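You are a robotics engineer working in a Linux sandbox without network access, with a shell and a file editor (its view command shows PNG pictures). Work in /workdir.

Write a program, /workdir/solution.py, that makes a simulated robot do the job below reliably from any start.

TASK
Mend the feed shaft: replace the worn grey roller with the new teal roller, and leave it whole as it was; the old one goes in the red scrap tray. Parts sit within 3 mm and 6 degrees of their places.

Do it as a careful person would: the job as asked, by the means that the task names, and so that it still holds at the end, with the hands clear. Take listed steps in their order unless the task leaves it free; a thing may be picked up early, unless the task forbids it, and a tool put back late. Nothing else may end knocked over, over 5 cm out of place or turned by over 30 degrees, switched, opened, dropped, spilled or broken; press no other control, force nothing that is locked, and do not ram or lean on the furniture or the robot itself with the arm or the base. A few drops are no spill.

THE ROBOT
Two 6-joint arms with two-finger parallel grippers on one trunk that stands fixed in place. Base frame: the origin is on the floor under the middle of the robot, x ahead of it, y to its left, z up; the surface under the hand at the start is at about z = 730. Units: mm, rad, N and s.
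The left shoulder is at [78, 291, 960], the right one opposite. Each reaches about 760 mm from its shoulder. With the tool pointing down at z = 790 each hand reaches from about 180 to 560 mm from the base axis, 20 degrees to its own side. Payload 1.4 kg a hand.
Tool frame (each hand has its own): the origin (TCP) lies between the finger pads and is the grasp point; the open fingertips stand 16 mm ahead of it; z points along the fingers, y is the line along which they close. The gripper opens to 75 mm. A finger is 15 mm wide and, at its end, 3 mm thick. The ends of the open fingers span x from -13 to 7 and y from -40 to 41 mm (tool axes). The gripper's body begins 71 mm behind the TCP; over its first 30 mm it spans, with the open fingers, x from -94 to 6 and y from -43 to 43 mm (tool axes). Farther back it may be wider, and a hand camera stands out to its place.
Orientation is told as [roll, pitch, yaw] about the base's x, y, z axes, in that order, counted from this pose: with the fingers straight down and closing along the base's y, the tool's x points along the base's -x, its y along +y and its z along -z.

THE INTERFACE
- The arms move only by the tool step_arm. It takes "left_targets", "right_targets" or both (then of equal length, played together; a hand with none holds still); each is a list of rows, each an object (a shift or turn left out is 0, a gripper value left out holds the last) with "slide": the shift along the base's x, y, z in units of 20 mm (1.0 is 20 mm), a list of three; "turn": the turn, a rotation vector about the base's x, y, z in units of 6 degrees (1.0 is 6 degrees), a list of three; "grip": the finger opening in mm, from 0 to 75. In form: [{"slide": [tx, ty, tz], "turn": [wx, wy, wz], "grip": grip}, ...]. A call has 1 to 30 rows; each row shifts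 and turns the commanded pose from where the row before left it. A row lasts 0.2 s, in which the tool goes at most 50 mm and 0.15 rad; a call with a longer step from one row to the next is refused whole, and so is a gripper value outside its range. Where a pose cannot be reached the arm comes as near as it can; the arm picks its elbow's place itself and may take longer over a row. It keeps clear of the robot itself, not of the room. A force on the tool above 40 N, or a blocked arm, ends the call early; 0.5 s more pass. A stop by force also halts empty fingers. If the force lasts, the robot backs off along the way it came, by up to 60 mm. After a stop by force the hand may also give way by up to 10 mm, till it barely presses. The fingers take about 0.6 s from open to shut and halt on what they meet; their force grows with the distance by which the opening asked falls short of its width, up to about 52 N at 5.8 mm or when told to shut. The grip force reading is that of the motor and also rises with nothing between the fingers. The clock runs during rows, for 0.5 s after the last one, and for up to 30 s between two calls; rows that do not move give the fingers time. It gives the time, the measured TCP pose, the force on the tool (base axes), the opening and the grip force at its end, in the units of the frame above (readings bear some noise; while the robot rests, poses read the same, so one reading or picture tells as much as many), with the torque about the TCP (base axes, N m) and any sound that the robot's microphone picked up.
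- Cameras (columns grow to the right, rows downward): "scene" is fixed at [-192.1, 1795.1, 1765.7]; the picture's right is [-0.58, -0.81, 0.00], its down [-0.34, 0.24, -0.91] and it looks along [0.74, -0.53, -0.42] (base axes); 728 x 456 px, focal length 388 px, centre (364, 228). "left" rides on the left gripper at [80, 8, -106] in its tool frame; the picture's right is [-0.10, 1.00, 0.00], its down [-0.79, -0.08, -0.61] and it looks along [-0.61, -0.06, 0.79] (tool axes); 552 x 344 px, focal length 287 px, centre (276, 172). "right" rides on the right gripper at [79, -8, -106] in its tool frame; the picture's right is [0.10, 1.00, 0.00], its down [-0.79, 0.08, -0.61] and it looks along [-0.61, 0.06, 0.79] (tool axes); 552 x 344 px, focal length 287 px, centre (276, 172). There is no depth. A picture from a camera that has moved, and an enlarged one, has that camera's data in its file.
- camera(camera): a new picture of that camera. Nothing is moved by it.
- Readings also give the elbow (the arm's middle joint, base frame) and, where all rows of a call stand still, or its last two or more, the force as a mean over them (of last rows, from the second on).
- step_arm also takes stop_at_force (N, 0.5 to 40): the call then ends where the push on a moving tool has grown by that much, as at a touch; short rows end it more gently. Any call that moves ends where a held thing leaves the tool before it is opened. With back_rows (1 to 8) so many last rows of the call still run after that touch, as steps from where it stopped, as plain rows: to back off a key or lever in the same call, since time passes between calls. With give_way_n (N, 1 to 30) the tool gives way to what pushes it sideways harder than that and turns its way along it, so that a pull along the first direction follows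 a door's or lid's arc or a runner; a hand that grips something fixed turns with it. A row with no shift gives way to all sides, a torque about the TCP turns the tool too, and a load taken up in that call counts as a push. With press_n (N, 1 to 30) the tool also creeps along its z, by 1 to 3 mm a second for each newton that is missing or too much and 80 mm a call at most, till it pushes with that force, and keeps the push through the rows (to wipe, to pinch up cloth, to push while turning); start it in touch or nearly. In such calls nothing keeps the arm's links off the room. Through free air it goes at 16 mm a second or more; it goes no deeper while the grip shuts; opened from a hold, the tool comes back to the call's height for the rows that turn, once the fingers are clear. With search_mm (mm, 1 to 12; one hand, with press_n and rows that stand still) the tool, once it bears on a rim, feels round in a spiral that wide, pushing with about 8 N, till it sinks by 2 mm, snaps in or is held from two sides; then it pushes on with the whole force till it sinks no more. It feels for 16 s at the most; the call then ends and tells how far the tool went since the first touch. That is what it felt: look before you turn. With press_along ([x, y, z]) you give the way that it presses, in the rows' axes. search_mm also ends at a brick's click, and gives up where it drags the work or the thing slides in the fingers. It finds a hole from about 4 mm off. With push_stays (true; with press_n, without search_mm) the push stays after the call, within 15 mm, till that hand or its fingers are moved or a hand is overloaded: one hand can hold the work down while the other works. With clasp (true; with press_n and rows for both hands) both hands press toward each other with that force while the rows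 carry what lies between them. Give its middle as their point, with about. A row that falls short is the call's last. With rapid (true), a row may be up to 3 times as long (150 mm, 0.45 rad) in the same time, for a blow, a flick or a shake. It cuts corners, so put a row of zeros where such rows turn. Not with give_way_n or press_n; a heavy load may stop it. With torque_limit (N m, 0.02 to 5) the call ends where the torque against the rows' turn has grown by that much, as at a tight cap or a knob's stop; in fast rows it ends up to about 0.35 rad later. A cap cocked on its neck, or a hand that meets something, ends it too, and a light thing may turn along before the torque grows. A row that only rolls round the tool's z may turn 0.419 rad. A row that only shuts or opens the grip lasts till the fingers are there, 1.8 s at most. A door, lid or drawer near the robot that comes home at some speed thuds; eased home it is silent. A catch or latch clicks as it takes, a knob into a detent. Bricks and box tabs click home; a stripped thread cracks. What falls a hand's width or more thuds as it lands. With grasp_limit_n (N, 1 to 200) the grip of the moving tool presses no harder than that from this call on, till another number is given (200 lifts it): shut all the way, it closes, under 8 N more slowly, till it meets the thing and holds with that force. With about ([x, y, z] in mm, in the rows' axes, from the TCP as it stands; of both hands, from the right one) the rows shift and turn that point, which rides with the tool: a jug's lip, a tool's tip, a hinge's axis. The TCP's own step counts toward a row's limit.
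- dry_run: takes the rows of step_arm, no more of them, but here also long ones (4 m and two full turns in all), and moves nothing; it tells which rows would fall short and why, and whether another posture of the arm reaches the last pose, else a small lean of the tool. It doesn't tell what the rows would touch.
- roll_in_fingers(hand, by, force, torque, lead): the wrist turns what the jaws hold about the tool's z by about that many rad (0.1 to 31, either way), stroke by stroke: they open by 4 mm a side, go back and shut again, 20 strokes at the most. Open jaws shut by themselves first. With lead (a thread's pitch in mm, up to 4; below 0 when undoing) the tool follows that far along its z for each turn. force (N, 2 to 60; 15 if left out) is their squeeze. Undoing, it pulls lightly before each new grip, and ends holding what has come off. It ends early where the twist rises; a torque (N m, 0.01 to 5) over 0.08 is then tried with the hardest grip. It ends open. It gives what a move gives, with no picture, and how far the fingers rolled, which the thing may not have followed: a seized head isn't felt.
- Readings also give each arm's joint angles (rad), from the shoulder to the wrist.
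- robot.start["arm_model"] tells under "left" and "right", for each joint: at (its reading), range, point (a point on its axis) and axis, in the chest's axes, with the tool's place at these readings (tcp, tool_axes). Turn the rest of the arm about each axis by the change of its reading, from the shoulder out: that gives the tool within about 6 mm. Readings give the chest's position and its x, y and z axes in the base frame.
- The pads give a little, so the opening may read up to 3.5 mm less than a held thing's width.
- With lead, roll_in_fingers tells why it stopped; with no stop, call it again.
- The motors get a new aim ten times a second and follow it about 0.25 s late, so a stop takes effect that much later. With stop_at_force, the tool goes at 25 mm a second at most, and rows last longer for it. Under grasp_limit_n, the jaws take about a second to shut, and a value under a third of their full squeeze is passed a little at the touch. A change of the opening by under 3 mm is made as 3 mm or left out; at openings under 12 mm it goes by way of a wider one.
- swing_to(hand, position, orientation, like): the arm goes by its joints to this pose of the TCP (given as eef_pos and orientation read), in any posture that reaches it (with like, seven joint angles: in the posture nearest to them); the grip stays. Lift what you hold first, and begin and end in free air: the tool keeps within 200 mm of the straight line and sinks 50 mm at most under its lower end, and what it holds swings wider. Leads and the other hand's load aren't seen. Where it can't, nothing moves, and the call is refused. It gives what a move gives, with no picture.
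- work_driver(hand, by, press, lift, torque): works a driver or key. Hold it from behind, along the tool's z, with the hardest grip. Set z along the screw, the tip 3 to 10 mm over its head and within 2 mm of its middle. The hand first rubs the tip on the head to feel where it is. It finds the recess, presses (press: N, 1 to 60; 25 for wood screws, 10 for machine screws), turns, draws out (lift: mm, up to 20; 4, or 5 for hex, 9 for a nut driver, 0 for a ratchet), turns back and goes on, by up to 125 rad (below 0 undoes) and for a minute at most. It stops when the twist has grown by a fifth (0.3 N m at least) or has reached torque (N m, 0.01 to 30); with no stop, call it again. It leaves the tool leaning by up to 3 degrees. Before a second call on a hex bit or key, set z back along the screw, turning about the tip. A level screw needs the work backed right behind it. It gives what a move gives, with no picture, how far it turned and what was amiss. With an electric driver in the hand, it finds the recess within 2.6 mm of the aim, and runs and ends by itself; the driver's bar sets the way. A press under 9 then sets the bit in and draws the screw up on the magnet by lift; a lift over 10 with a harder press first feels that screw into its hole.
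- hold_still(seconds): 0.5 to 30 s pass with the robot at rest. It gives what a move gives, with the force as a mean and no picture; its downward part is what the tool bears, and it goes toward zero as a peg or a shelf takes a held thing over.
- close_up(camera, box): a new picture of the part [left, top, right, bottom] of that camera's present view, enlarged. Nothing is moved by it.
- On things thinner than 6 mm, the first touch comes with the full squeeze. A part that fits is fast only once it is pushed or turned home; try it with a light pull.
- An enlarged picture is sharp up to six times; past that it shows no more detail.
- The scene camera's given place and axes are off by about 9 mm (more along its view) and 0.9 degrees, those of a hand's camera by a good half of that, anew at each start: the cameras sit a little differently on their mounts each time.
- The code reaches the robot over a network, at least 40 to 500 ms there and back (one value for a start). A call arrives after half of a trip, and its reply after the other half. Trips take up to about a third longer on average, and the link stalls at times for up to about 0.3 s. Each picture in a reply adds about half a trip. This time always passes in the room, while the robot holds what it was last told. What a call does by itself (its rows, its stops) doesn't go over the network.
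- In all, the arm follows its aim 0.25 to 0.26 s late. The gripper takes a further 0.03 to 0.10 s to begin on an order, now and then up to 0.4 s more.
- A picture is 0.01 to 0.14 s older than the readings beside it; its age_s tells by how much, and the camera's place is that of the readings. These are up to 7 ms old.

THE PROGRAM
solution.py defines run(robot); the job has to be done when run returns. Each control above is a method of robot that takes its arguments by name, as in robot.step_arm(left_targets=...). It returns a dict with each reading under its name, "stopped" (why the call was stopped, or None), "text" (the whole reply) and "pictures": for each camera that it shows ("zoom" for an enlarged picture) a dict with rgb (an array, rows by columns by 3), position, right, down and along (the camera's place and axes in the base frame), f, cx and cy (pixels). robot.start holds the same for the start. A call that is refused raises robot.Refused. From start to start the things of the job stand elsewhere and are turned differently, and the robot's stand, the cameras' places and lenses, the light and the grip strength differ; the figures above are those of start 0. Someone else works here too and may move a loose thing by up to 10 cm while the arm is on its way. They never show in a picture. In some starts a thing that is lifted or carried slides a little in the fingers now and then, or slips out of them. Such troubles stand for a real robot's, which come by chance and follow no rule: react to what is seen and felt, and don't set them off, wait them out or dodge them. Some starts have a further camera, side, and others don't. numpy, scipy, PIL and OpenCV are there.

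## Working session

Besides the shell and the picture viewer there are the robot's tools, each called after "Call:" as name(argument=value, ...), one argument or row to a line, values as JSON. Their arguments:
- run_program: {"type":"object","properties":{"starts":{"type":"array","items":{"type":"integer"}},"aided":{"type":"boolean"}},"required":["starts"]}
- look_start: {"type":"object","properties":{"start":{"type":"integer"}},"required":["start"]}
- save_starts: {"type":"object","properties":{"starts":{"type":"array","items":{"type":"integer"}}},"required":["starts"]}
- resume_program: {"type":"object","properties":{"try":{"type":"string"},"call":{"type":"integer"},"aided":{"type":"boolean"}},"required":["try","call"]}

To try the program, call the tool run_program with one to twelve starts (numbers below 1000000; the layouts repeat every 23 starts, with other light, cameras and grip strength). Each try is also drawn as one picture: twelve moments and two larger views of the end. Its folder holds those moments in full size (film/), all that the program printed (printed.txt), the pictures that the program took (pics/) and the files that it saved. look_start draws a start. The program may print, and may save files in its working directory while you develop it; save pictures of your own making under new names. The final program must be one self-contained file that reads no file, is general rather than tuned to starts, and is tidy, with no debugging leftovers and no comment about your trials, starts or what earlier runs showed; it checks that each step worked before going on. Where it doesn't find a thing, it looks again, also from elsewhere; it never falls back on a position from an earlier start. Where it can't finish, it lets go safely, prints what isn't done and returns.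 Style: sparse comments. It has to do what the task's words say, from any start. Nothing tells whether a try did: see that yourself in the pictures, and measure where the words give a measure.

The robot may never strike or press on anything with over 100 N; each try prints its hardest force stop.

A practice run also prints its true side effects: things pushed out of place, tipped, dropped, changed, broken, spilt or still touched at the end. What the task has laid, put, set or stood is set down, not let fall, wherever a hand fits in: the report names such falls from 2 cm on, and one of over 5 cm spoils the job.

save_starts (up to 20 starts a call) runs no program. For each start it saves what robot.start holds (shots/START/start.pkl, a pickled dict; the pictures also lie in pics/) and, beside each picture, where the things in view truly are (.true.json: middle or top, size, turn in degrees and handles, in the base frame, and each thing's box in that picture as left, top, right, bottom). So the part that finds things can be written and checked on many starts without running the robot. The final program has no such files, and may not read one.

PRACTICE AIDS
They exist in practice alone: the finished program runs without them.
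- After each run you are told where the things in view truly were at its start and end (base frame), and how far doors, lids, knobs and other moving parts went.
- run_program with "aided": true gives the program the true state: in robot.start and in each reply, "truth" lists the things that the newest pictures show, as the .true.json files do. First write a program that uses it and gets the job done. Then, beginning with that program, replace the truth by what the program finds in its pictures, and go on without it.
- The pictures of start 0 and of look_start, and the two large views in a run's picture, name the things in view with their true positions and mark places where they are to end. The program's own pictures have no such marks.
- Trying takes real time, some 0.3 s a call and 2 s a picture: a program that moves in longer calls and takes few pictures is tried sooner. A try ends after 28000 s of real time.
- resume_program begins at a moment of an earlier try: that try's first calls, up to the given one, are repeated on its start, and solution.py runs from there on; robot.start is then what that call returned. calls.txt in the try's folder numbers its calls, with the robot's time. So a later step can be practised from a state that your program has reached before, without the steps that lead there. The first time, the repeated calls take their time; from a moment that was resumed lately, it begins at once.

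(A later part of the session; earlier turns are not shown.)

```bash
cd /workdir && cat src/e_cell.py exp3.py exp_main.py devlib.py
```

```text
class Cell:
    """What is known of the table, and the ways to find it out."""

    def __init__(self, robot):
        self.sounds = ["snap"]  # the cap's snaps and pops so far; it starts out fast
        self.hands = self.left, self.right = Hand(robot, "left", self.sounds), Hand(robot, "right", self.sounds)
        self.left.other, self.right.other = self.right, self.left
        self.stand = self.anchor = self.tray = self.table = None  # the anchor is where the stand's turn was found
        self.stack = [WORN] + MENDED[1:]
        self.places, self.last_seen, self.tops = {}, {}, {}
        self.tried, self.avoided = [], []  # places searched in vain, and places where something was in the way
        self.setbacks = 0

    @property
    def variation(self):
        """From -1 to 1, another after each setback, so that a second look is from elsewhere."""
        return np.sin(2.4 * self.setbacks)

    @property
    def cap_fast(self):
        return self.sounds[-1] == "snap"

    def seat(self, part, height=None):
        return self.stand * Pose(UP * (part.seat if height is None else height))

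    def scan(self):
        """Pictures of the whole table, as (hand, shot)."""
        scans = []
        for hand in self.hands:
            side = np.sign(hand.shoulder[1])
            for yaw, pitch in ((15, 3), (25, 28), (-15, 20)):
                place = [290, side * (190 + 50 * self.variation), TABLE + 260]
                hand.travel(Pose(place, attitude(rad(-side * yaw), rad(pitch))))
                scans.append((hand, hand.shoot()))
        return scans

    def past_stand(self, view):
        """The view, told that the stand hides what lies behind it."""
        return view.without(grid((22, 22), (22, 22), (68, 68)) + self.stand.p + 68 * UP)

    def survey(self):
        scans = self.scan()
        middle, reach = np.array([500, 0, TABLE]), (210, 360)
        for place in search([hand.view(shot) for hand, shot in scans], unkeyed(assembly(self.stack)), middle, reach):
            sightings = self.calibrate(place)
            if sightings:
                break
        else:
            raise Trouble("the feed shaft wasn't found")
        close = [hand.view(shot) for hand, shot, _ in sightings]
        self.turn_stand(close, [hand.drift(shot.q) * shot.read * stand for hand, shot, stand in sightings])
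        views = [self.past_stand(hand.view(shot)) for hand, shot in scans]
        self.table = TableMap(views + [self.past_stand(view) for view in close], self.stand)
        self.tray = self.tray_in(views, middle)
        for point in self.candidates(views, NEW)[:1]:
            self.last_seen[NEW] = point
            self.tops[NEW] = UP + unit((point - self.table.board_middle) * [1, 1, 0])  # or toppled off the board

    def calibrate(self, place):
        """Looks at the stand from several sides and calibrates both arms on it."""
        shape, sightings = unkeyed(assembly(self.stack)), []
        for hand in self.hands:
            shots, stand = [], Pose(place)
            for pitch, turn, back, height in ((8, 0, 130, 170), (29, 29, 110, 120), (46, 0, 130, 90),
                                              (29, -29, 110, 120), (29, 0, 90, 130)):
                yaw = hand.yaw_to(stand.p) + rad(turn + 10 * self.variation)
                goal = Pose(stand.p + height * UP - back * heading(yaw), attitude(yaw, rad(pitch)))
                if not hand.arm.reaches(goal, 0.05):
                    continue
                hand.move(goal) if shots else hand.travel(goal)
                shot = hand.shoot(stand(60 * UP), 210)
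                found = track(hand.view(shot), shape, stand, 25 if shots else 55, (30, 30, 0.1, 0.01), 0.06)
                if found:
                    shots.append(shot)
                    stand = found
                elif not shots:
                    break
            if len(shots) < 3:
                return None
            hand.calibrate_mount(shots)
            for shot in shots:
                found = track(hand.view(shot), shape, stand, 25, (30, 30, 0.1, 0.01), 0.06)
                sightings += [(hand, shot, shot.read.inv * found)] if found else []
        place, error = calibrate_joints(self.hands, sightings, place)
        if error > 1.5:
            raise Trouble("the views of the shaft don't agree")
        self.stand = Pose(place)
        return sightings

    def turn_stand(self, views, poses):
        """Finds which way the shaft's flat faces from the flat of the roller on it."""
        shape = assembly(self.stack)
        poses = [Pose(pose.p, swing(UP, pose.axis)) for pose in poses]
        turn = best_turn(views, roller_in(shape), poses)
        fits = [fit([view], shape, pose.turned(turn), (3, 3, 0.02, 0.2)) for view, pose in zip(views, poses)]
        self.stand = upright(self.stand.p, turn + np.median([wrap(found.pose.yaw - turn) for found in fits]))
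        self.anchor = self.stand.p

    def unknown_ground(self, points):
        """Which points are over something other than table, board or tray that may be tall, being far enough off."""
        far = norm(points[:, :2]) > norm(self.stand.p[:2]) - 20
        return far & self.table.foreign[self.table.index(points)] & ~self.over_tray(points, 40)

    def over_tray(self, points, margin):
        tray = np.inf if self.tray is None else self.tray
        return norm((points - tray)[..., :2]) < 60 + margin

    def clear_above(self, points):
        return not (self.unknown_ground(points) & (points[:, 2] < TABLE + 285)).any()

    def face(self, hand, point, turn=0.0, distance=330):
        """Brings the hand's camera to bear on a point from above, if it can."""
        for away in (distance, 410, 490):
            for pose in hand.viewpoints(point, away, rad(turn + 12 * self.variation)):
                if self.clear_above(pose(gripper_points(75))):
                    hand.travel(pose)
                    return True
        return False

    def sight_stand(self, hand):
        """Updates the stand's pose from a new picture, which it returns."""
        view = hand.look(self.stand(62 * UP), 175)
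        found = track(view, assembly(self.stack), upright([*self.stand.p[:2], TABLE], self.stand.yaw), 10,
                      (5, 3, 0.01, 0.001))
        if not found:
            raise Trouble("the shaft isn't where it was")
        self.stand = found
        if WORN in self.stack and GEAR in self.stack:
            self.stand = found.turned(self.stand_turn(view))
        return view

    def flat_turn(self, view):
        """How far the roller on the shaft is turned from the stand."""
        fits = [fit([view], roller_in(assembly(self.stack)), self.stand.turned(turn), (0.7, 1, 0.001, 0.2))
                for turn in rad([-16, -8, 0, 8, 16])]
        return wrap(max(fits, key=lambda found: found.evidence).pose.yaw - self.stand.yaw)

    def roller_turn(self):
        """The same, from two new pictures that have the flat at a slant, where its turn shows best."""
        def misfit(hand, turn):
            return abs(abs(wrap(hand.yaw_to(self.stand.p) + rad(turn) - self.stand.yaw)) - rad(117))

        turns = []
        for hand, turn in sorted(product(self.hands, range(-30, 31, 15)), key=lambda look: misfit(*look)):
            if self.face(hand, self.stand(70 * UP), turn, 290):
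                turns.append(self.flat_turn(self.sight_stand(hand)))
            if len(turns) == 2:
                return np.mean(turns)
        raise Trouble("the shaft can't be looked at")

    def stand_turn(self, view):
        """How far the stand has turned: roughly by the worn roller's flat, finely by the gear's teeth."""
        rough = 0.6 * self.flat_turn(view)
        gear = fit([view], GEAR.solids[:2], self.seat(GEAR).turned(rough), (0.5, 1, 0.001, 0.001)).pose
        return rough + tooth_phase(view, gear)

    def seated(self, view, part):
        """Whether the part shows on its seat; it counts how much better the shaft's outline fits with the part."""
        solids = [solid for solid in part.solids if solid.edges != "o"]
        found = fit([view], solids, hunt(view, solids, self.seat(part), 2), (0.5, 1.5, 0.001, 0.05))
        bare, full = (fit([view], assembly(parts), self.stand, (1, 1, 0.002, 0.001))
                      for parts in (self.stack, self.stack + [part]))
        plain = found.quality + (full.evidence - bare.evidence) / 100 > 0.52
        return plain and norm(found.pose.p - self.seat(part).p) < 4 and colour_share(view, solids, found.pose)[0] > 0.5

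    def find_stand(self):
        """Finds the stand again, and whether a missing part has come down its shaft."""
        hand, shape, old = self.left, unkeyed(assembly(self.stack)), np.r_[self.stand.p[:2], TABLE]
        views, poses = [], []
        for turn in (25, -25):
            self.face(hand, self.stand(70 * UP), turn, 290)
            places = [self.stand.p] if poses else [old] + search([hand.look()], shape, old, (120, 120), 2)
            for place in places:
                view = hand.look(place + 62 * UP, 190)
                found = track(view, shape, upright(place, self.stand.yaw), 12, (10, 2, 0.01, 0.001))
                if found:
                    self.stand, views, poses = found, views + [view], poses + [found]
                    break
        if not poses:
            raise Trouble("the feed shaft wasn't found again")
        if self.stack and norm(self.stand.p - self.anchor) > 12:
            self.turn_stand(views, poses)
        for part in [WORN] + MENDED:
            if self.is_lost(part) and part.seat == MENDED[len(self.stack) % 5].seat and self.seated(views[-1], part):
                self.stack.append(part)

    def is_lost(self, part):
        return part not in [*self.stack, *self.places, self.left.load, self.right.load]

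    @staticmethod
    def tray_in(views, near):
        """The middle of the scrap tray, from the view that shows it most completely."""
        best = (0.35, None)
        for view in views:
            pixels = blob(view, "red", near)
            if pixels is not None:
                points = view.at_height(pixels, TABLE + 20)[:, :2].astype(np.float32)
                centre, sides, _ = cv2.minAreaRect(points)
                misfit = np.abs(np.array(sides) / 128 - 1).max()
                if misfit < best[0]:
                    best = (misfit, np.r_[centre, TABLE + 4])
        return best[1]

    def find_tray(self, hand):
        tray = self.tray
        for _ in range(3):
            if tray is None:
                tray = self.tray_in([owner.view(shot) for owner, shot in self.scan()], self.stand.p)
            if tray is not None and self.face(hand, tray, distance=380):
                expected, tray = tray, self.tray_in([hand.look()], tray)
                if tray is not None and norm(tray - expected) < 25:
                    self.tray = tray
                    return
        raise Trouble("the scrap tray wasn't found")

    def candidates(self, views, part):
        """Where the part may lie, the likeliest first."""
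        cells = (grid((270, 3), (570, 3), (0, 1)) + [470, 0, TABLE]).reshape(181, -1, 3)
        weights = 1.0 * (norm(cells - self.stand.p) > 30)
        weights *= np.min([norm((cells - hand.shoulder)[..., :2]) for hand in self.hands], 0) < 690
        if part.colour not in HUES:
            known = [place(other.corners) for other, place in self.places.items()] + [self.stand(corners_of(STAND))]
            views = [reduce(View.without, known, view) for view in views]
            room, board = self.table.at(cells)
            weights *= np.where(self.over_tray(cells, 55) | (board > -12), 1, np.clip(room / 24, 0.05, 1))
            weights *= np.clip((norm(cells - self.stand.p) - 45) / 25, 0, 1)
        for point in self.tried:
            weights[norm((cells - point)[..., :2]) < 25] *= 0.3
        if part in self.last_seen:
            weights /= 1 + (norm((cells - self.last_seen[part])[..., :2]) / 200) ** 2
        return likely_places(views, part, cells + (part.middle + 2 * UP), weights)

    def two_views(self, point):
        """Close views of a point from different sides, as (hand, view)."""
        for hand, turn in product(sorted(self.hands, key=lambda hand: norm(hand.shoulder - point)), (-30, 30)):
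            if self.face(hand, point, turn):
                view = self.past_stand(hand.look(point, 110))
                if view.shows(point[None])[0]:
                    yield hand, view

    @staticmethod
    def gear_by_key(hand, place):
        """The standing gear's pose with its turn found afresh: roughly by its key, finely by its teeth."""
        view = hand.look(place(GEAR.middle), 50)
        found = track(view, unkeyed(GEAR.solids), place, 5, (3, 1, 0.001, 0.001))
        if not found:
            return None
        found = found.turned(key_turn(view, found))
        return found.turned(tooth_phase(view, found))

    def inspect(self, part, point):
        """Notes the part's pose if two views show it near the point."""
        for _ in range(2):
            views = list(islice(self.two_views(point), 2))
            found = recognise([view for _, view in views], part, point) if len(views) == 2 else None
            if found is None or not -12 < part.foot(found)[2] - TABLE < 26:
                return False
            expected, point = point, found(part.middle)
            if norm(point - expected) < 18:
                break
        if part is GEAR and stands(found) and not (found := self.gear_by_key(views[-1][0], found)):
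            return False
        if part.reversible and found.axis @ self.tops.get(part, UP) < -0.5:
            found *= Pose(part.length * UP, spin([np.pi, 0, 0]))  # the ends look alike, so its top points as it did
        self.places[part] = found
        return True

    def find(self, part):
        """Looks for a part where it was last seen, then all over the table."""
        if part in self.last_seen and self.inspect(part, self.last_seen[part]):
            return
        views = [self.past_stand(hand.view(shot)) for hand, shot in self.scan()]
        for point in self.candidates(views, part):
            if self.inspect(part, point):
                return self.tried.clear()
            self.tried.append(point)
        raise Trouble(f"the {part.name} wasn't found")

    def lose(self, part, point):
        self.places.pop(part, None)
        self.last_seen[part] = np.r_[point[:2], TABLE + 4] + part.middle
MOST[0] = 1500
NAMES = 'new teal roller', 'feed roller', 'drive gear', 'feed shaft stand'
SEEN = {}


def yaws(c):
    SEEN.update({t['name']: t for t in c.left.robot.last.get('truth', []) if 'centre' in t})
    return [int(SEEN[n]['yaw']) + 91 if n in SEEN else None for n in NAMES], SEEN['drive gear']['centre'][2], c.left.force.round(0)


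_wind = Job.wind


def wind(c, *a):
    _wind(c, *a); say('   wind %.0f' % np.degrees(a[0]), *yaws(c))


Job.wind = wind


def body(c):
    hand = c.left; hand.look()
    if CAP not in c.stack: c.stack.append(CAP)
    for k, turn in enumerate((0, -22, 20, -10, 8)):
        c.setbacks = k
        if turn:
            c.pinch(GEAR, 0, 4); c.wind(rad(turn), 2); c.back_off(hand)
        c.centre_gear(); say('centred', *yaws(c), c.cap_fast)


run = recorded(body, ("runs/066_start106", 315))
trace(Job, 'pick', 'set_down', 'take_off', 'scrap', 'put_on', 'press_on_top', 'press_by_sides', 'true_up', 'reach_for', 'push_cap', 'find', 'recover', 'check', enter=True)
trace(Job, 'see_load', 'sight', 'inspect', 'sight_stand', 'gauge', 'pull_cap', 'hold_stand', 'find_tray', 'seated', 'survey', 'find_stand', 'threaded', 'watch')
trace(Hand, 'touch_down', 'close_on', 'feel_down'); trace(Job, 'ease_on')
MOST[0] = 700


def body(c):
    c.work(); c.finish(); say('undone', list(c.left_undone()), 'setbacks', c.setbacks)


run = recorded(body)
import pickle, time
np.set_printoptions(precision=2, suppress=True, linewidth=200)


def overlay(view, shape, pose, s=1, reach=2.5):
    im = cv2.resize((255 * (view.rgb[..., ::-1] / 255.) ** .7).astype('u1'), None, fx=s, fy=s, interpolation=cv2.INTER_CUBIC)
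    P, T, _ = seen_edges(view, shape, pose, 3 * view.grain(pose.p))
    if len(P):
        q, n, w = view.edges(pose(P), T @ pose.R.T, reach); u = view.project(pose(P)); e = ((u - q) * n).sum(1)
        for a, b, c in zip(u, e, w):
            cv2.circle(im, tuple(np.round((a + .5) * s - .5).astype(int).tolist()), 1 if s > 1 else 0, (0, 255, 0) if abs(b) < 1 and c > .3 else (0, 0, 255), -1)
    return im


def sheet(ims, out, cols=3):
    h = max(i.shape[0] for i in ims); w = max(i.shape[1] for i in ims)
    M = np.zeros(((len(ims) + cols - 1) // cols * h, cols * w, 3), 'u1')
    for k, i in enumerate(ims):
        M[k // cols * h:k // cols * h + i.shape[0], k % cols * w:k % cols * w + i.shape[1]] = i
    cv2.imwrite(out, M)


def ps(p):
    return '%s tilt %s%s yaw %.0f' % (p.p.round(1), np.degrees(p.axis[:2]).round(1), '' if p.axis[2] > .9 else ' z%.2f' % p.axis[2], np.degrees(p.yaw))


NC, MOST = [0], [560]


class Done(BaseException):
    pass


PARTS = dict(WORN=WORN, NEW=NEW, SPACER=SPACER, FEED=FEED, GEAR=GEAR, CAP=CAP)


def dry(x):
    t = type(x).__name__
    if t == 'Pose': return ('@P', x.p, x.R)
    if t == 'Part': return ('@T', x.name)
    if t == 'Hand': return ('@H', x.side)
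    if t == 'Solid': return ('@O', tuple(x))
    if t == 'TableMap': return ('@M', x.__dict__)
    if t == 'Shot': return ('@S', dry(list(x._replace(picture=dict(x.picture, rgb=None)))))
    if t == 'dict': return {dry(k): dry(v) for k, v in x.items()}
    if t in ('list', 'tuple', 'set'): return type(x)(dry(v) for v in x)
    return x


def wet(x, job=None):
    if type(x) is tuple and x and isinstance(x[0], str) and x[0][:1] == '@':
        if x[0] == '@P': return Pose(*x[1:])
        if x[0] == '@T': return next(p for p in PARTS.values() if p.name == x[1])
        if x[0] == '@H': return getattr(job, x[1])
        if x[0] == '@O': return Solid(*x[1])
        if x[0] == '@M': m = TableMap.__new__(TableMap); m.__dict__.update(x[1]); return m
        if x[0] == '@S':
            s = Shot(*wet(x[1])); s.picture['rgb'] = np.zeros((344, 552, 3), 'u1'); return s
    if type(x) is dict: return {wet(k, job): wet(v, job) for k, v in x.items()}
    if type(x) in (list, tuple, set): return type(x)(wet(v, job) for v in x)
    return x


def state_of(c):
    return [dry({k: v for k, v in o.__dict__.items() if k not in ('robot', 'arm')}) for o in (c, c.left, c.right)]


class Spy:
    """Records every reply and state. past=(run, n): starts from that run's state after call n; robot None: replays the rest."""
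    def __init__(s, robot, past=None):
        s.robot, s.states, s.past = robot, {}, []
        s.Refused = getattr(robot, 'Refused', KeyError)
        if past:
            old = pickle.load(open('/workdir/' + past[0] + '/rec.pkl', 'rb')); n = past[1]
            s.log = old[:n + 1]; s.start = s.thaw(old[0][2]); NC[0] = n
            if robot is None: s.past = old[n + 1:]
            s.job = c = Job(s); s.last = s.thaw(old[n][2])
            if n:
                s.states = {k: v for k, v in pickle.load(open('/workdir/' + past[0] + '/states.pkl', 'rb'))[0].items() if k <= n}
                for o, d in zip((c, c.left, c.right), s.states[n]): o.__dict__.update(wet(d, c))
                c.left.sounds = c.right.sounds = c.sounds
        else:
            s.last = s.start = robot.start; s.log = [('start', {}, s.freeze(s.start))]; NC[0] = 0
            s.job = Job(s)

    def freeze(s, r):
        return dict(r, pictures={k: dict(p, rgb=cv2.imencode('.png', p['rgb'])[1].tobytes()) for k, p in r.get('pictures', {}).items()})

    def thaw(s, r):
        return dict(r, pictures={k: dict(p, rgb=cv2.imdecode(np.frombuffer(p['rgb'], 'u1'), 1)) for k, p in r.get('pictures', {}).items()})

    def mark(s):
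        s.states[NC[0]] = state_of(s.job)

    def save(s):
        pickle.dump(s.log, open('rec.pkl', 'wb'))
        pickle.dump((s.states, [(n, [(v, dry(c), b) for v, c, b in vs], dry(shape), dry(r.pose), r.quality, r.share)
                                for n, vs, shape, r in FITS if not callable(shape)]), open('states.pkl', 'wb'))

    def __getattr__(s, name):
        def call(**kw):
            while s.past and name in ('camera', 'close_up') and s.past[0][0] == 'step_arm':
                s.log.append(s.past.pop(0)); NC[0] += 1; print('  (replay skips a move)')
            if s.past and name == 'step_arm' and s.past[0][0] != name:
                print('  (replay drops a move)'); return s.thaw([x for x in s.log if x[0] == name][-1][2])
            if s.past:
                item = s.past.pop(0); r = s.thaw(item[2])
            elif s.robot is None or NC[0] > MOST[0]:
                raise Done()
            else:
                r = getattr(s.robot, name)(**kw); item = (name, kw, s.freeze(r))
            s.log.append(item); NC[0] += 1; s.last = r
            for p in r.get('pictures', {}).values(): p['call'] = NC[0]
            ex = [l for l in r['text'].split('\n') if l and not l.startswith(('left_', 'right_', 'time_s', 'chest', 'left joints', 'right joints', 'head pan', 'stops so far'))]
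            if name not in ('camera', 'close_up') and (ex or r['stopped']):
                print('  !', NC[0], str(r['stopped'])[:18] if 'as was asked' in str(r['stopped']) else ' | '.join(ex).replace('; the commanded pose is now the measured one', '')[:220], [e for e in ex if 'heard' in e] if 'as was asked' in str(r['stopped']) else '')
            return r
        return call


def marking(cls, *names):
    for name in names:
        def wrapped(s, *a, _f=getattr(cls, name), **k):
            try: return _f(s, *a, **k)
            finally: (s if isinstance(s, Hand) else s.left).robot.mark()
        setattr(cls, name, wrapped)


marking(Hand, 'move', 'grip', 'close_on', 'feel_down', 'shoot')
_view_init = View.__init__


def view_init(s, picture, *a):
    _view_init(s, picture, *a); s.call = picture.get('call')


View.__init__ = view_init


def recorded(body, past=None):
    def run(robot):
        import sys
        spy = Spy(robot, past); t = time.process_time(); old = sys.stdout
        if robot is not None: sys.stdout = open('log.txt', 'w', buffering=1)
        try:
            body(spy.job)
        except (Done, Trouble) as e:
            import traceback; say('END', repr(e), [f.name for f in traceback.extract_tb(e.__traceback__) if f.name != 'wrapped'][2:])
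        finally:
            spy.save(); say('cpu %.0f MB %d' % (time.process_time() - t, __import__('resource').getrusage(0).ru_maxrss / 1024))
            if sys.stdout is not old:
                sys.stdout.close(); sys.stdout = old; print(*[l[:110] for l in open('log.txt').read().split('\n') if 'Setback' in l or 'undone' in l or 'END' in l][-5:], sep='\n')
    return run


QUIET = [False]


def say(*a):
    if not QUIET[0]: print('[%d]' % NC[0], *a)


def truth(robot, *names):
    return [(t['name'][-9:], t.get('centre'), t.get('yaw'), t.get('tilt')) for t in robot.last.get('truth', []) if any(n in t['name'] for n in names)]




def show(x):
    if isinstance(x, Pose): return '<' + ps(x) + '>'
    if isinstance(x, Hand): return x.side[0].upper()
    if isinstance(x, Part): return x.name.split()[-2 if 'roller' in x.name else -1]
    if isinstance(x, Grasp): return 'G(yaw %.0f pitch %.0f)' % (np.degrees(facing(x.tool)), np.degrees(np.arccos(-x.tool.axis[2])))
    if isinstance(x, float): return '%.1f' % x
    if isinstance(x, (View, list, tuple)): return type(x).__name__
    return str(x)


FITS = []


def trace(cls, *names, enter=False):
    for name in names:
        def wrapped(s, *a, _f=getattr(cls, name), _n=name, **k):
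            if enter: s.left.robot.mark(); say(_n, *map(show, a))
            n = len(FITS); r = _f(s, *a, **k)
            (s if isinstance(s, Hand) else s.left).robot.mark()
            h = next((x for x in (s,) + a if isinstance(x, Hand)), None)
            part = next((x for x in a if isinstance(x, Part)), None)
            if _n in ('gauge', 'feel_down', 'ease_on'): c = h.robot.job; x = show(c.load_on_stand(h))
            elif _n in ('sight', 'inspect'): x = show(s.places.get(part, a[1] if _n == 'inspect' else None))
            elif _n in ('survey', 'find_stand'): x = '%s %s %d' % (show(s.stand), s.tray, len(s.stack))
            elif _n == 'find_tray': x = s.tray
            elif _n == 'see_load': x = show(h.held.inv)
            else: x = ''
            if not enter: say('  ', _n, '' if r is None or isinstance(r, View) else show(r), x, 'q', np.array([f[3].quality for f in FITS[n:]][-3:]), *(['F', h.force.round(0), 'gap', h.gap] if h else []))
            return r
        setattr(cls, name, wrapped)


_fit = fit


def fit(views, shape, *a, **k):
    r = _fit(views, shape, *a, **k); FITS.append((NC[0], [(v.call, v.camera, list(v.blocks)) for v in views], shape, r)); return r


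_flat_turn = Cell.flat_turn


def flat_turn(s, view):
    r = _flat_turn(s, view)
    if NEW in s.stack: say('   flat_turn %.1f' % np.degrees(r))
    return r


Cell.flat_turn = flat_turn


_key_turn = key_turn


def key_turn(view, pose):
    r = _key_turn(view, pose); say('   key_turn %.1f' % np.degrees(wrap(r))); return r
```

```bash
cd /workdir && cat src/c_sight.py; diff /tmp/src_058/g_job.py src/g_job.py
```

```text
HUES = {"red": (3, 12, 0.6), "yellow": (39, 14, 0.56), "teal": (168, 25, 0.35), "blue": (227, 18, 0.34)}


def white_of(rgb):
    """The camera's colour cast, taken from the palest quarter of a picture."""
    pale = rgb[rgb.min(-1) >= np.percentile(rgb.min(-1), 75)] + 1.0
    return np.median(pale / pale.mean(1, keepdims=True), 0).clip(0.9, 1.1)


class View:
    """A picture with the place of its camera and the grippers that may hide things in it."""

    def __init__(self, picture, camera, blocks=()):
        self.rgb = picture["rgb"]
        self.size = np.array(self.rgb.shape[1::-1])
        self.focal = picture["f"]
        self.centre = np.array([picture["cx"], picture["cy"]]) - 0.5
        self.camera, self.blocks = camera, blocks
        self.smooth = cv2.GaussianBlur(np.float32(self.rgb), (0, 0), 0.8)

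    def project(self, points):
        local = (points - self.camera.p) @ self.camera.R
        return self.centre + self.focal * local[..., :2] / np.maximum(local[..., 2:], 1)

    def ray(self, pixels):
        flat = (np.asarray(pixels, float) - self.centre) / self.focal
        return unit(np.concatenate([flat, np.ones_like(flat[..., :1])], -1) @ self.camera.R.T)

    def at_height(self, pixels, height):
        ray = self.ray(pixels)
        return self.camera.p + ray * (height - self.camera.p[2]) / np.minimum(ray[..., 2:], -1e-3)

    def grain(self, point):
        """Millimetres to a pixel at a point."""
        return (point - self.camera.p) @ self.camera.axis / self.focal

    def shows(self, points, margin=0.4):
        pixels = self.project(points)
        seen = ((pixels > 3) & (pixels < self.size - 4)).all(-1)
        for planes in self.blocks:
            near = planes[:, :3] @ self.camera.p + planes[:, 3] - margin
            far = points[seen] @ planes[:, :3].T + (planes[:, 3] - margin)
            if ((near > 0) & (far > 0)).any(-1).all():
                continue
            cross = near / (near - far + 1e-9)
            enter, leave = np.where(far < near, cross, 0).max(-1), np.where(far > near, cross, 1).min(-1)
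            seen[seen] = np.maximum(enter, 0) >= np.minimum(leave, 1)
        return seen

    def sample(self, image, pixels):
        rows = pixels.reshape(len(pixels), -1, 2).astype(np.float32)
        values = cv2.remap(image, rows, None, cv2.INTER_LINEAR, borderMode=cv2.BORDER_REPLICATE)
        return values.reshape(pixels.shape[:-1] + image.shape[2:])

    @cached_property
    def light(self):
        return 255 * (self.smooth / 255) ** 1.8

    @cached_property
    def slopes(self):
        """Edge strength from 0 to 255 across each of eight directions."""
        image = cv2.GaussianBlur(16 * np.sqrt(np.float32(self.rgb) + 5), (0, 0), 1.5)
        dx, dy = cv2.Sobel(image, -1, 1, 0) / 8, cv2.Sobel(image, -1, 0, 1) / 8
        across = np.array([np.sqrt(cv2.transform((dx * np.cos(way) + dy * np.sin(way)) ** 2, np.ones((1, 3))))
                           for way in np.float32(np.arange(8) * np.pi / 8)])
        strength = np.maximum(across - np.roll(across, 4, 0), 0)
        return np.pad(np.uint8(255 * strength / (strength + 5)), ((0, 0), (1, 1), (1, 1)))

    @cached_property
    def texture(self):
        return self.slopes.max(0)[1:-1, 1:-1]

    @cached_property
    def colours(self):
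        hue, strength, value = cv2.split(cv2.cvtColor(self.smooth, cv2.COLOR_RGB2HSV))
        lit = (value > 18) | (value > 6) & (strength > 0.7)
        masks = {name: lit & (np.abs((hue - middle + 180) % 360 - 180) < width) & (strength > least)
                 for name, (middle, width, least) in HUES.items()}
        bright = np.percentile(value, 85)
        masks.update(black=value < 12 + 0.2 * bright, grey=strength < 0.43,
                     dark=(value < 25 + 0.5 * bright) & ((strength < 0.3) | (np.abs(hue - 225) < 50)))
        return {name: np.uint8(mask) for name, mask in masks.items()}

    @cached_property
    def oddness(self):
        """How much each pixel stands out from the surface round it, from 0 to 1."""
        around = cv2.medianBlur(np.ascontiguousarray(self.rgb, np.uint8), 71)
        contrast = np.tanh(2 * norm(np.log((self.smooth + 12) / (around + 12.0))))
        return np.float32(0.4 * contrast + 0.6 * self.texture / 255)

    def shifted(self, shift):
        view = copy(self)
        view.camera = self.camera + shift
        view.blocks = [np.c_[planes[:, :3], planes[:, 3] - planes[:, :3] @ shift] for planes in self.blocks]
        return view

    def without(self, corners):
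        """The same view, not to be trusted where a convex thing hides it."""
        view = copy(self)
        view.blocks = [*self.blocks, ConvexHull(corners).equations]
        return view

    def normals(self, points, tangents):
        return unit(self.project(points + 0.1 * tangents) - self.project(points))[:, ::-1] * [-1, 1]

    def edges(self, points, tangents, reach):
        """Where the picture's edges lie next to predicted ones: pixels, normals and how clear they are."""
        pixels, normals = self.project(points), self.normals(points, tangents)
        steps = np.arange(-reach - 1, reach + 1.01, 0.5)
        line = pixels[:, None] + steps[:, None] * normals[:, None]
        beside = 2 * normals[:, None, ::-1] * [-1, 1]
        light = sum(self.sample(self.light, line + k * beside) for k in (-1, 0, 1)) / 3
        slope, steps = norm(light[:, 2:] - light[:, :-2]), steps[1:-1]
        best = np.argmax(slope * np.exp(-0.8 * (steps / reach) ** 2), 1).clip(1, len(steps) - 2)
        before, peak, after = (slope[np.arange(len(best)), best + k] for k in (-1, 0, 1))
        offset = steps[best] + 0.5 * np.clip((before - after) / np.minimum(before - 2 * peak + after, -1e-6) / 2, -1, 1)
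        level = light[np.arange(len(best)), best + 1].mean(-1)
        return pixels + offset[:, None] * normals, normals, peak ** 2 / (peak ** 2 + 2 + 0.5 * level)


def seen_edges(view, shape, pose, step):
    eye = pose.inv(view.camera.p)
    points, tangents = shape(eye, step) if callable(shape) else outline(shape, eye, step)
    seen = view.shows(pose(points))
    return points[seen], tangents[seen], seen.sum() / max(len(seen), 1)


def match(view, shape, pose, shifts=np.zeros((1, 3))):
    """How well the outline lies on the picture's edges for each shift of the pose."""
    points, tangents, _ = seen_edges(view, shape, pose, 5 * view.grain(pose.p))
    if len(points) < 6:
        return np.zeros(len(shifts))
    points = pose(points)
    normals = view.normals(points, tangents @ pose.R.T)
    way = np.round(np.arctan2(normals[:, 1], normals[:, 0]) * 8 / np.pi).astype(int) % 8
    local, scores = np.float32(view.camera.inv(points).T[:, None]), []
    (column, row), rows = (view.centre + 1).tolist(), int(view.size[1]) + 2
    for some in np.array_split(np.float32(shifts @ view.camera.R), 1 + len(shifts) // 400):
        x, y, z = local + some.T[..., None]
        scale = float(view.focal) / np.maximum(z, 1)
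        y = np.clip(y * scale + row, 0, rows - 1) + np.float32(way * rows)
        scores.append(cv2.remap(view.slopes.reshape(8 * rows, -1), x * scale + column, y, cv2.INTER_NEAREST).mean(1))
    return np.concatenate(scores) / 255


def grid(*spans):
    """All combinations of values from -reach to reach, for each (reach, step)."""
    axes = [np.arange(-int(reach / step), int(reach / step) + 1) * step for reach, step in spans]
    return np.stack(np.meshgrid(*axes, indexing="ij"), -1).reshape(-1, len(axes))


def hunt(view, shape, pose, reach, lean=0.0, middle=0.0):
    """The best match within reach of the pose, leaning by up to lean about a point at height middle."""
    pivot = pose(UP * middle)
    sight = swing(view.camera.axis, unit(pivot - view.camera.p)) @ view.camera.R
    step = 2 * view.grain(pivot)
    shifts = grid((reach, step), (reach, step), (min(reach, 14), 0.035 * norm(pivot - view.camera.p))) @ sight.T
    best = (-1, pose)
    for turn in grid((lean, 0.06), (0, 1), (lean, 0.03)) @ sight.T:
        leaning = Pose(pivot, spin(turn) @ pose.R) * Pose(-UP * middle)
        scores = match(view, shape, leaning, shifts)
        if scores.max() > best[0]:
            best = scores.max(), leaning + shifts[scores.argmax()]
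    return best[1]


class Fit(namedtuple("Fit", "pose quality share count")):
    """A pose, the share of its outline that lies on edges, the share in view, and the outline's length in points."""

    @property
    def evidence(self):
        return self.count * (self.quality - 0.25)


def fit(views, shape, pose, spread, reaches=(6, 4, 3, 2.5), prior=None, hinge=np.zeros(3)):
    """Refines a pose on the edges.

    spread is its doubt about the prior as (level, height, lean, turn); about the hinge it may swing freely.
    """
    prior = pose if prior is None else prior
    doubts = np.vstack([np.diag(np.array(spread, float)[[0, 0, 1, 2, 2, 3]]), np.r_[0, 0, 0, 0.15 * hinge]])
    doubts = doubts @ np.kron(np.eye(2), prior.R)
    stiffness = np.linalg.inv(doubts.T @ doubts)
    for reach in reaches:
        marks, shares = [], []
        for view in views:
            points, tangents, share = seen_edges(view, shape, pose, 3 * view.grain(pose.p))
            shares.append(share)
            if len(points):
                marks.append((view, points, *view.edges(pose(points), tangents @ pose.R.T, reach)))
        if not marks:
            return Fit(pose, 0.0, 0.0, 0)
        clear = np.concatenate([mark[4] for mark in marks])
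        for _ in range(3):
            misses, slopes = [], []
            for view, points, pixels, normals, _ in marks:
                local = (view.camera.inv * pose)(points)
                pull = np.c_[normals, -(normals * local[:, :2]).sum(1) / local[:, 2]] * view.focal / local[:, 2:]
                pull = pull @ view.camera.R.T @ pose.R
                misses.append(((view.project(pose(points)) - pixels) * normals).sum(1))
                slopes.append(np.c_[pull, np.cross(points, pull)])
            miss, slope = np.concatenate(misses), np.vstack(slopes)
            weighted = slope.T * clear / (1 + (3.5 * miss / reach) ** 2) ** 2
            away = prior.inv * pose
            pose = pose.nudged(-np.linalg.solve(weighted @ slope + stiffness,
                                                weighted @ miss + stiffness @ np.r_[away.p, spin_of(away.R)]))
    return Fit(pose, np.mean((np.abs(miss) < 1) & (clear > 0.3)), max(shares), len(miss))


def colour_share(view, solids, pose, shifts=np.zeros((1, 3))):
    """How much of the solids, above all the first, shows their colours, for each shift of the pose."""
    shares = []
    for colour, points in patches(solids, pose.inv(view.camera.p)):
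        points = pose(points)
        points = points[view.shows(points)] if len(shifts) == 1 else points
        if len(points):
            shares.append(view.sample(view.colours[colour], view.project(points + shifts[:, None])).mean(1))
    return np.minimum(np.mean(shares, 0), shares[0] + 0.2) if shares else np.zeros(len(shifts))


def track(view, solids, pose, reach, spread, lean=0.0):
    """The pose of a thing that is expected within reach of a pose, or None if it isn't there."""
    middle = max(solid.high for solid in solids) / 2
    found = fit([view], solids, hunt(view, solids, pose, reach, lean, middle), spread, prior=pose)
    there = found.quality > 0.4 and found.share > 0.3 and colour_share(view, solids, found.pose)[0] > 0.55
    return found.pose if there else None


def search(views, solids, centre, reach, count=4):
    """The likeliest places within reach (x, y) of centre for a thing that stands at centre's height."""
    found = []
    for view, offset in product(views, grid((reach[0] + 30, 60), (reach[1] + 30, 60), (0, 1))):
        pose = Pose(centre + offset)
        if view.grain(pose.p) < 0.1:
            continue
        step = max(1.5, 1.3 * view.grain(pose.p))
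        shifts = grid((31, step), (31, step), (0, 1))
        shifts = shifts[view.shows(pose.p + shifts + UP * solids[0].high / 2)]
        shares = colour_share(view, solids, pose, shifts) if len(shifts) > 1 else np.zeros(1)
        if shares.max() > 0.4:
            scores = shares * (0.15 + match(view, solids, pose, shifts))
            found.append((scores.max(), pose.p + shifts[scores.argmax()]))
    places = []
    for _, place in sorted(found, key=lambda item: -item[0]):
        if all(norm(place - other) > 30 for other in places):
            places.append(place)
    return places[:count]


def likely_places(views, part, cells, weights, count=5):
    """The cells of a level grid, 3 mm apart, where the views agree that something like the part lies."""
    maps = []
    for view in views:
        seen = view.shows(cells, margin=7)
        coloured = cv2.erode(view.colours[part.colour], np.ones((5, 5) if part.colour == "grey" else (1, 1)))
        signs = seen * view.sample(view.oddness * coloured, view.project(cells))
        maps.append(np.ma.array(cv2.GaussianBlur(signs, (0, 0), part.body.radius / 6), mask=~seen))
    maps = np.ma.array(maps)
    scores = (np.ma.median(maps, 0) * np.minimum(maps.count(0) / 3, 1)).filled(0) * weights
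    places = []
    while len(places) < count and scores.max() > 0.02:
        places.append(cells.reshape(-1, 3)[scores.argmax()])
        scores[norm(cells - places[-1]) < 32] = 0
    return places


def blob(view, colour, point):
    """The pixels of the patch of a colour that best combines size and nearness to a point."""
    mask = cv2.morphologyEx(view.colours[colour], cv2.MORPH_OPEN, np.ones((3, 3), np.uint8))
    count, labels, stats, centres = cv2.connectedComponentsWithStats(mask)
    if count < 2:
        return None
    away = norm(centres[1:] - view.project(point)) * view.grain(point)
    return np.argwhere(labels == 1 + np.argmax(stats[1:, cv2.CC_STAT_AREA] / (1 + (away / 30) ** 2)))[:, ::-1]


def poses_by_silhouette(views, part, centre, count=8):
    """Poses, upright or not, whose silhouettes agree best with the part's coloured patches."""
    corners = corners_of([part.body]) - part.middle
    leans = [spin(UP * 0)] + [spin(heading(way) * lean) for lean in rad(np.arange(10, 91, 10))
                              for way in rad(np.arange(0, 360, 15))]
    turns = [spin(UP * yaw) for yaw in rad(np.arange(0, 360, 15 if part.flatted else 360))]
    axes = np.array([lean @ turn for lean in leans for turn in turns])
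    ways = np.array([heading(angle)[:2] for angle in rad(np.arange(0, 360, 15))])
    for _ in range(2):
        misses, slopes = [], []
        for view in views:
            pixels = blob(view, part.colour, centre)
            if pixels is None:
                return []
            drawn = view.project(corners @ axes.transpose(0, 2, 1) + centre)
            misses.append(((pixels @ ways.T).max(0) - (drawn @ ways.T).max(1)) * view.grain(centre))
            slopes.append(ways @ (view.project(centre + np.eye(3)) - view.project(centre)).T * view.grain(centre))
        miss, slope = np.hstack(misses), np.vstack(slopes)
        centres = centre + miss @ np.linalg.pinv(slope).T
        order = np.argsort(np.abs(miss - (centres - centre) @ slope.T).mean(1))
        centre = centres[order[0]]
    chosen = []
    for index in order[:400]:
        if all(np.trace(axes[index].T @ axes[other]) < 2.85 for other in chosen):
            chosen.append(index)
    return [Pose(centres[index], axes[index]) * Pose(-part.middle) for index in chosen[:count]]


def agree(views, part, poses, lean):
    """Fits one pose to several views, each of which has placed the part a little differently."""
    middles = np.array([fit([view], part.solids, pose, (6, 3, 0.02, 0.1)).pose(part.middle)
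                        for view, pose in zip(views, poses)])
    rays = unit(middles - [view.camera.p for view in views])
    across = np.eye(3) - rays[:, :, None] * rays[:, None]
    middle = np.linalg.solve(across.sum(0) + 0.01 * np.eye(3),
                             np.einsum("nij,nj->i", across, middles) + 0.01 * middles.mean(0))
    misses = np.einsum("nij,nj->ni", across, middle - middles)
    views = [view.shifted(miss) for view, miss in zip(views, misses)]
    found = fit(views, part.solids, Pose(middle, poses[0].R) * Pose(-part.middle), (3, 3, lean, 0.15))
    shares = [colour_share(view, part.solids, found.pose)[0] for view in views]
    return found if norm(misses).max() < 5 and np.mean(shares) > 0.45 else None


def cross_check(eye, side_view, part, pose):
    """Corrects how far a part is from the eye that saw it by the bearing that a second camera has on it."""
    ray = unit(pose(part.middle) - eye)
    shifts, body = grid((7, 0.5), (4, 0.5)) @ [ray, UP], [part.body._replace(edges=part.body.edges + "b")]
    best = pose + shifts[np.argmax(match(side_view, body, pose, shifts) - (norm(shifts) / 25) ** 2)]
    seen = fit([side_view], body, best, (0.5, 0.5, 0.001, 0.001), (3, 2.5)).pose.p
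    across = np.cross(seen - side_view.camera.p, UP)
    pose += ray * ((seen - pose.p) @ across) / (ray @ across)
    return pose + UP * (seen - pose.p) / 2


def recognise(views, part, point):
    """The pose of a part that lies near a point in any way, or None."""
    guesses = []
    for axes in part.rests():
        poses = [hunt(view, part.solids, Pose(point, axes) * Pose(-part.middle), 20) for view in views]
        guesses.append((sum(match(view, part.solids, pose)[0] for view, pose in zip(views, poses)), poses))
    fits = [(agree(views, part, poses, 0.003), 0.25) for _, poses in sorted(guesses, key=lambda g: -g[0])[:8]]
    if part.colour != "grey":
        for pose in poses_by_silhouette(views, part, point):
            found = agree(views, part, [hunt(view, part.solids, pose, 3) for view in views], 0.15)
            fits.append((found, 0.33 if found and abs(found.pose.axis[2]) < 0.98 else 0.45))
    fits = [(found.count * (found.quality - doubt), found.pose)
            for found, doubt in fits if found and found.quality > 0.42]
    return part.levelled(max(fits, key=lambda item: item[0])[1]) if fits else None


def best_turn(views, solids, poses):
    """The turn about its axis that best fits a keyed thing, given its pose in each view."""
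    return max(rad(np.arange(0, 360, 5)),
               key=lambda turn: sum(match(view, solids, pose.turned(turn))[0] for view, pose in zip(views, poses)))


def key_turn(view, pose):
    """How far the gear is turned from a pose, going by the straight side of its dark bore."""
    cells = (grid((6, 0.1), (6, 0.1), (0, 1)) + (GEAR.length - 0.5) * UP).reshape(121, 121, 3)
    shade = view.sample(view.smooth, view.project(pose(cells))).mean(-1)
    labels = cv2.connectedComponents(np.uint8(shade <= np.percentile(shade, [15, 70]) @ [0.6, 0.4]))[1]
    bore = cells[labels == labels[60, 60]]

    def flatness(turn):
        extents = (bore - bore.mean(0)) @ heading(turn)
        return np.exp(4 * extents - 5 * extents.max()).sum()

    return max(rad(np.arange(360)), key=flatness)


def tooth_phase(view, pose):
    """How far the gear is turned from a pose, within half a tooth."""
    angles = np.arange(20 * TEETH) * np.pi / (10 * TEETH)
    ring = np.array([16 * heading(angle) + GEAR.body.high * UP for angle in angles])
    seen = view.shows(pose(ring)) & in_sight(ring, pose.inv(view.camera.p), GEAR.body, GEAR.solids)
    shade = np.log(view.sample(view.smooth, view.project(pose(ring))).mean(-1) + 10)
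    contrast = (np.roll(shade, 10) - shade) * (seen & np.roll(seen, 10))
    wave = np.mean(contrast * np.exp(1j * TEETH * (angles - FIRST_GAP)))
    return np.angle(wave) / TEETH if abs(wave) > 0.05 else 0.0


def inside(mask):
    """How many cells deep each cell lies in a mask; negative outside it."""
    depths = [cv2.distanceTransform(np.uint8(side), cv2.DIST_L2, 5) for side in (np.pad(mask, 1), ~np.pad(mask, 1))]
    return (depths[0] - depths[1])[1:-1, 1:-1].clip(-1000)


class TableMap:
    """Where there is bare table, and where the wooden board lies."""
    REACH, STEP = (360, 520), 4
    WOOD = (0.16, -0.27)  # its red and blue against green, relative to the table's

    def __init__(self, views, stand):
        self.centre = stand.p
        cells = self.cells()
        apart = norm(cells - stand.p)
        looks, bare, wood = np.zeros([3, *apart.shape])
        for view in views:
            steep = unit(cells - view.camera.p)[..., 2] < -0.3
            seen = view.shows(cells, margin=4) & (apart > 62) & steep
            pixels = view.project(cells)
            colour = view.sample(view.smooth, pixels)
            tint = np.log((colour[..., ::2] + 12) / (colour[..., 1:2] + 12))
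            sample = tint[seen & (apart < 220) & (norm(tint) < 0.2)]
            if len(sample) > 200:
                tint -= np.median(sample, 0)
                looks += seen
                bare += seen & (norm(tint) < 0.15) & (view.sample(view.texture, pixels) < 140)
                washed_out = (colour[..., 0] > 225) & (tint[..., 0] > -0.05) & (tint[..., 1] < -0.15)
                wood += seen & ((norm(tint - self.WOOD) < 0.1) | washed_out)
        labels = cv2.connectedComponents(np.uint8((bare > 0.6 * looks) | (apart <= 70)), connectivity=4)[1]
        self.room = self.STEP * inside(labels == labels[self.index(stand.p)])
        self.board = self.STEP * inside(self.board_in(wood > 0.5 * looks))
        self.board_middle = cells.reshape(-1, 3)[self.board.argmax()]
        self.foreign, self.inland = self.sort_out()

    def cells(self):
        cells = grid(*[(reach, self.STEP) for reach in self.REACH], (0, 1)) + self.centre
        return cells.reshape(2 * self.REACH[0] // self.STEP + 1, -1, 3)

    def board_in(self, mask):
        """The mask's biggest patch with its gaps filled, if it is about as big as the board."""
        mask = cv2.morphologyEx(np.uint8(mask), cv2.MORPH_OPEN, np.ones((4, 4), np.uint8))
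        contours, filled = cv2.findContours(mask, cv2.RETR_EXTERNAL, cv2.CHAIN_APPROX_SIMPLE)[0], 0 * mask
        for patch in sorted(contours, key=cv2.contourArea)[-1:]:
            if 10000 < cv2.contourArea(cv2.convexHull(patch)) * self.STEP ** 2 < 42000:
                cv2.fillConvexPoly(filled, cv2.convexHull(patch), 1)
        return filled > 0

    def index(self, points):
        index = np.clip((points - self.centre)[..., :2] + self.REACH, 0, 2 * np.array(self.REACH)) / self.STEP
        return tuple(np.moveaxis(np.round(index).astype(int), -1, 0))

    def at(self, points):
        """How far points lie inside the bare table and inside the board."""
        index = self.index(points)
        return self.room[index], self.board[index]

    def sort_out(self):
        """Which cells hold something other than table or board, and how far each is from the table's near edge."""
        cells = self.cells()
        beyond = np.max([self.at(cells * share) for share in np.linspace(0.4, 0.97, 20)], (0, 1)) > 8
        neither = (self.room < 4) & (self.board < -24)
        return neither & beyond, self.STEP * inside(~neither | beyond)
140c140
<         """Brings the left hand's open fingers up to the topmost part on the shaft, and returns their grasp."""
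---
>         """Brings the left hand's open fingers up to a part on the shaft, and returns their grasp."""
255c255
<     def push_cap(self, hand, tool, most):
---
>     def push_cap(self, hand, tool):
257c257
<         pushes = [(force, 0 * UP) for force in range(4, most + 1, 4)]
---
>         pushes = [(force, 0 * UP) for force in range(4, 37, 4)]
286c286
<             self.push_cap(hand, hand.carrying(self.seat(part)), 24)
---
>             self.push_cap(hand, hand.carrying(self.seat(part)))
313a314,326
>     def pinch(self, part, turn, force):
>         """Takes a part on the shaft lightly with the left hand, at a turn from its easiest grasp."""
>         grasp = self.reach_for(part)
>         tool = self.seat(part).turned(turn) * grasp.tool
>         self.left.approach(tool, -12 * heading(facing(tool)))
>         self.left.squeeze(force)
> 
>     def wind(self, angle, lift=0.0):
>         """Turns the left hand about the shaft."""
>         tool = self.stand.inv * self.left.pose
>         way = [self.stand.turned(share * angle) * tool + min(2 * share, 1) * lift * UP for share in (0.25, 0.5, 0.75, 1)]
>         self.left.move(*way, step=2, learn=0)
> 
315,316c328,329
<         """Turns the new roller back, and with it what rests on it, if it has turned within its key's play."""
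<         for tries_left in range(3 * (self.setbacks < 6), -1, -1):
---
>         """Turns the new roller back if it has turned within its key's play, and tells whether it was true already."""
>         for tries in range(4):
319,326c332,346
<             if not (self.askew and tries_left):
<                 return
<             hand, grasp = self.left, self.reach_for(NEW)
<             tool = self.seat(NEW).turned(turn) * grasp.tool
<             hand.approach(tool, -12 * heading(facing(tool)))
<             hand.squeeze(20)
<             hand.move(self.stand.turned(-turn) * self.stand.inv * hand.pose, step=2, learn=0)
<             self.back_off(hand)
---
>             if not self.askew or tries == 3 or self.setbacks > 5:
>                 return tries == 0
>             self.pinch(NEW, turn, 20)
>             self.wind(-turn)
>             self.back_off(self.left)
> 
>     def centre_gear(self):
>         """Turns the gear to the end of its key's play, where the fingers slip, and from there back to the middle.
> 
>         The cap hides the key, so this goes by feel. The gear is lifted meanwhile, lest it drag the parts below round.
>         """
>         self.pinch(GEAR, -KEY_PLAY, 2)
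>         self.wind(2.1 * KEY_PLAY, 2)
>         self.wind(-KEY_PLAY, 1.5)
>         self.back_off(self.left)
338c358
<         self.push_cap(hand, tool, 36)
---
>         self.push_cap(hand, tool)
404,405c424,428
<         """A last look at the shaft and the tray."""
<         self.true_up()
---
>         """Lines the keyed parts up, since fitting the cap may have shaken them round, and looks at the tray."""
>         for _ in range(3):
>             self.centre_gear()
>             if self.true_up():
>                 break
410c433
<         return self.scrapped
---
>         return self.scrapped and self.cap_fast
```

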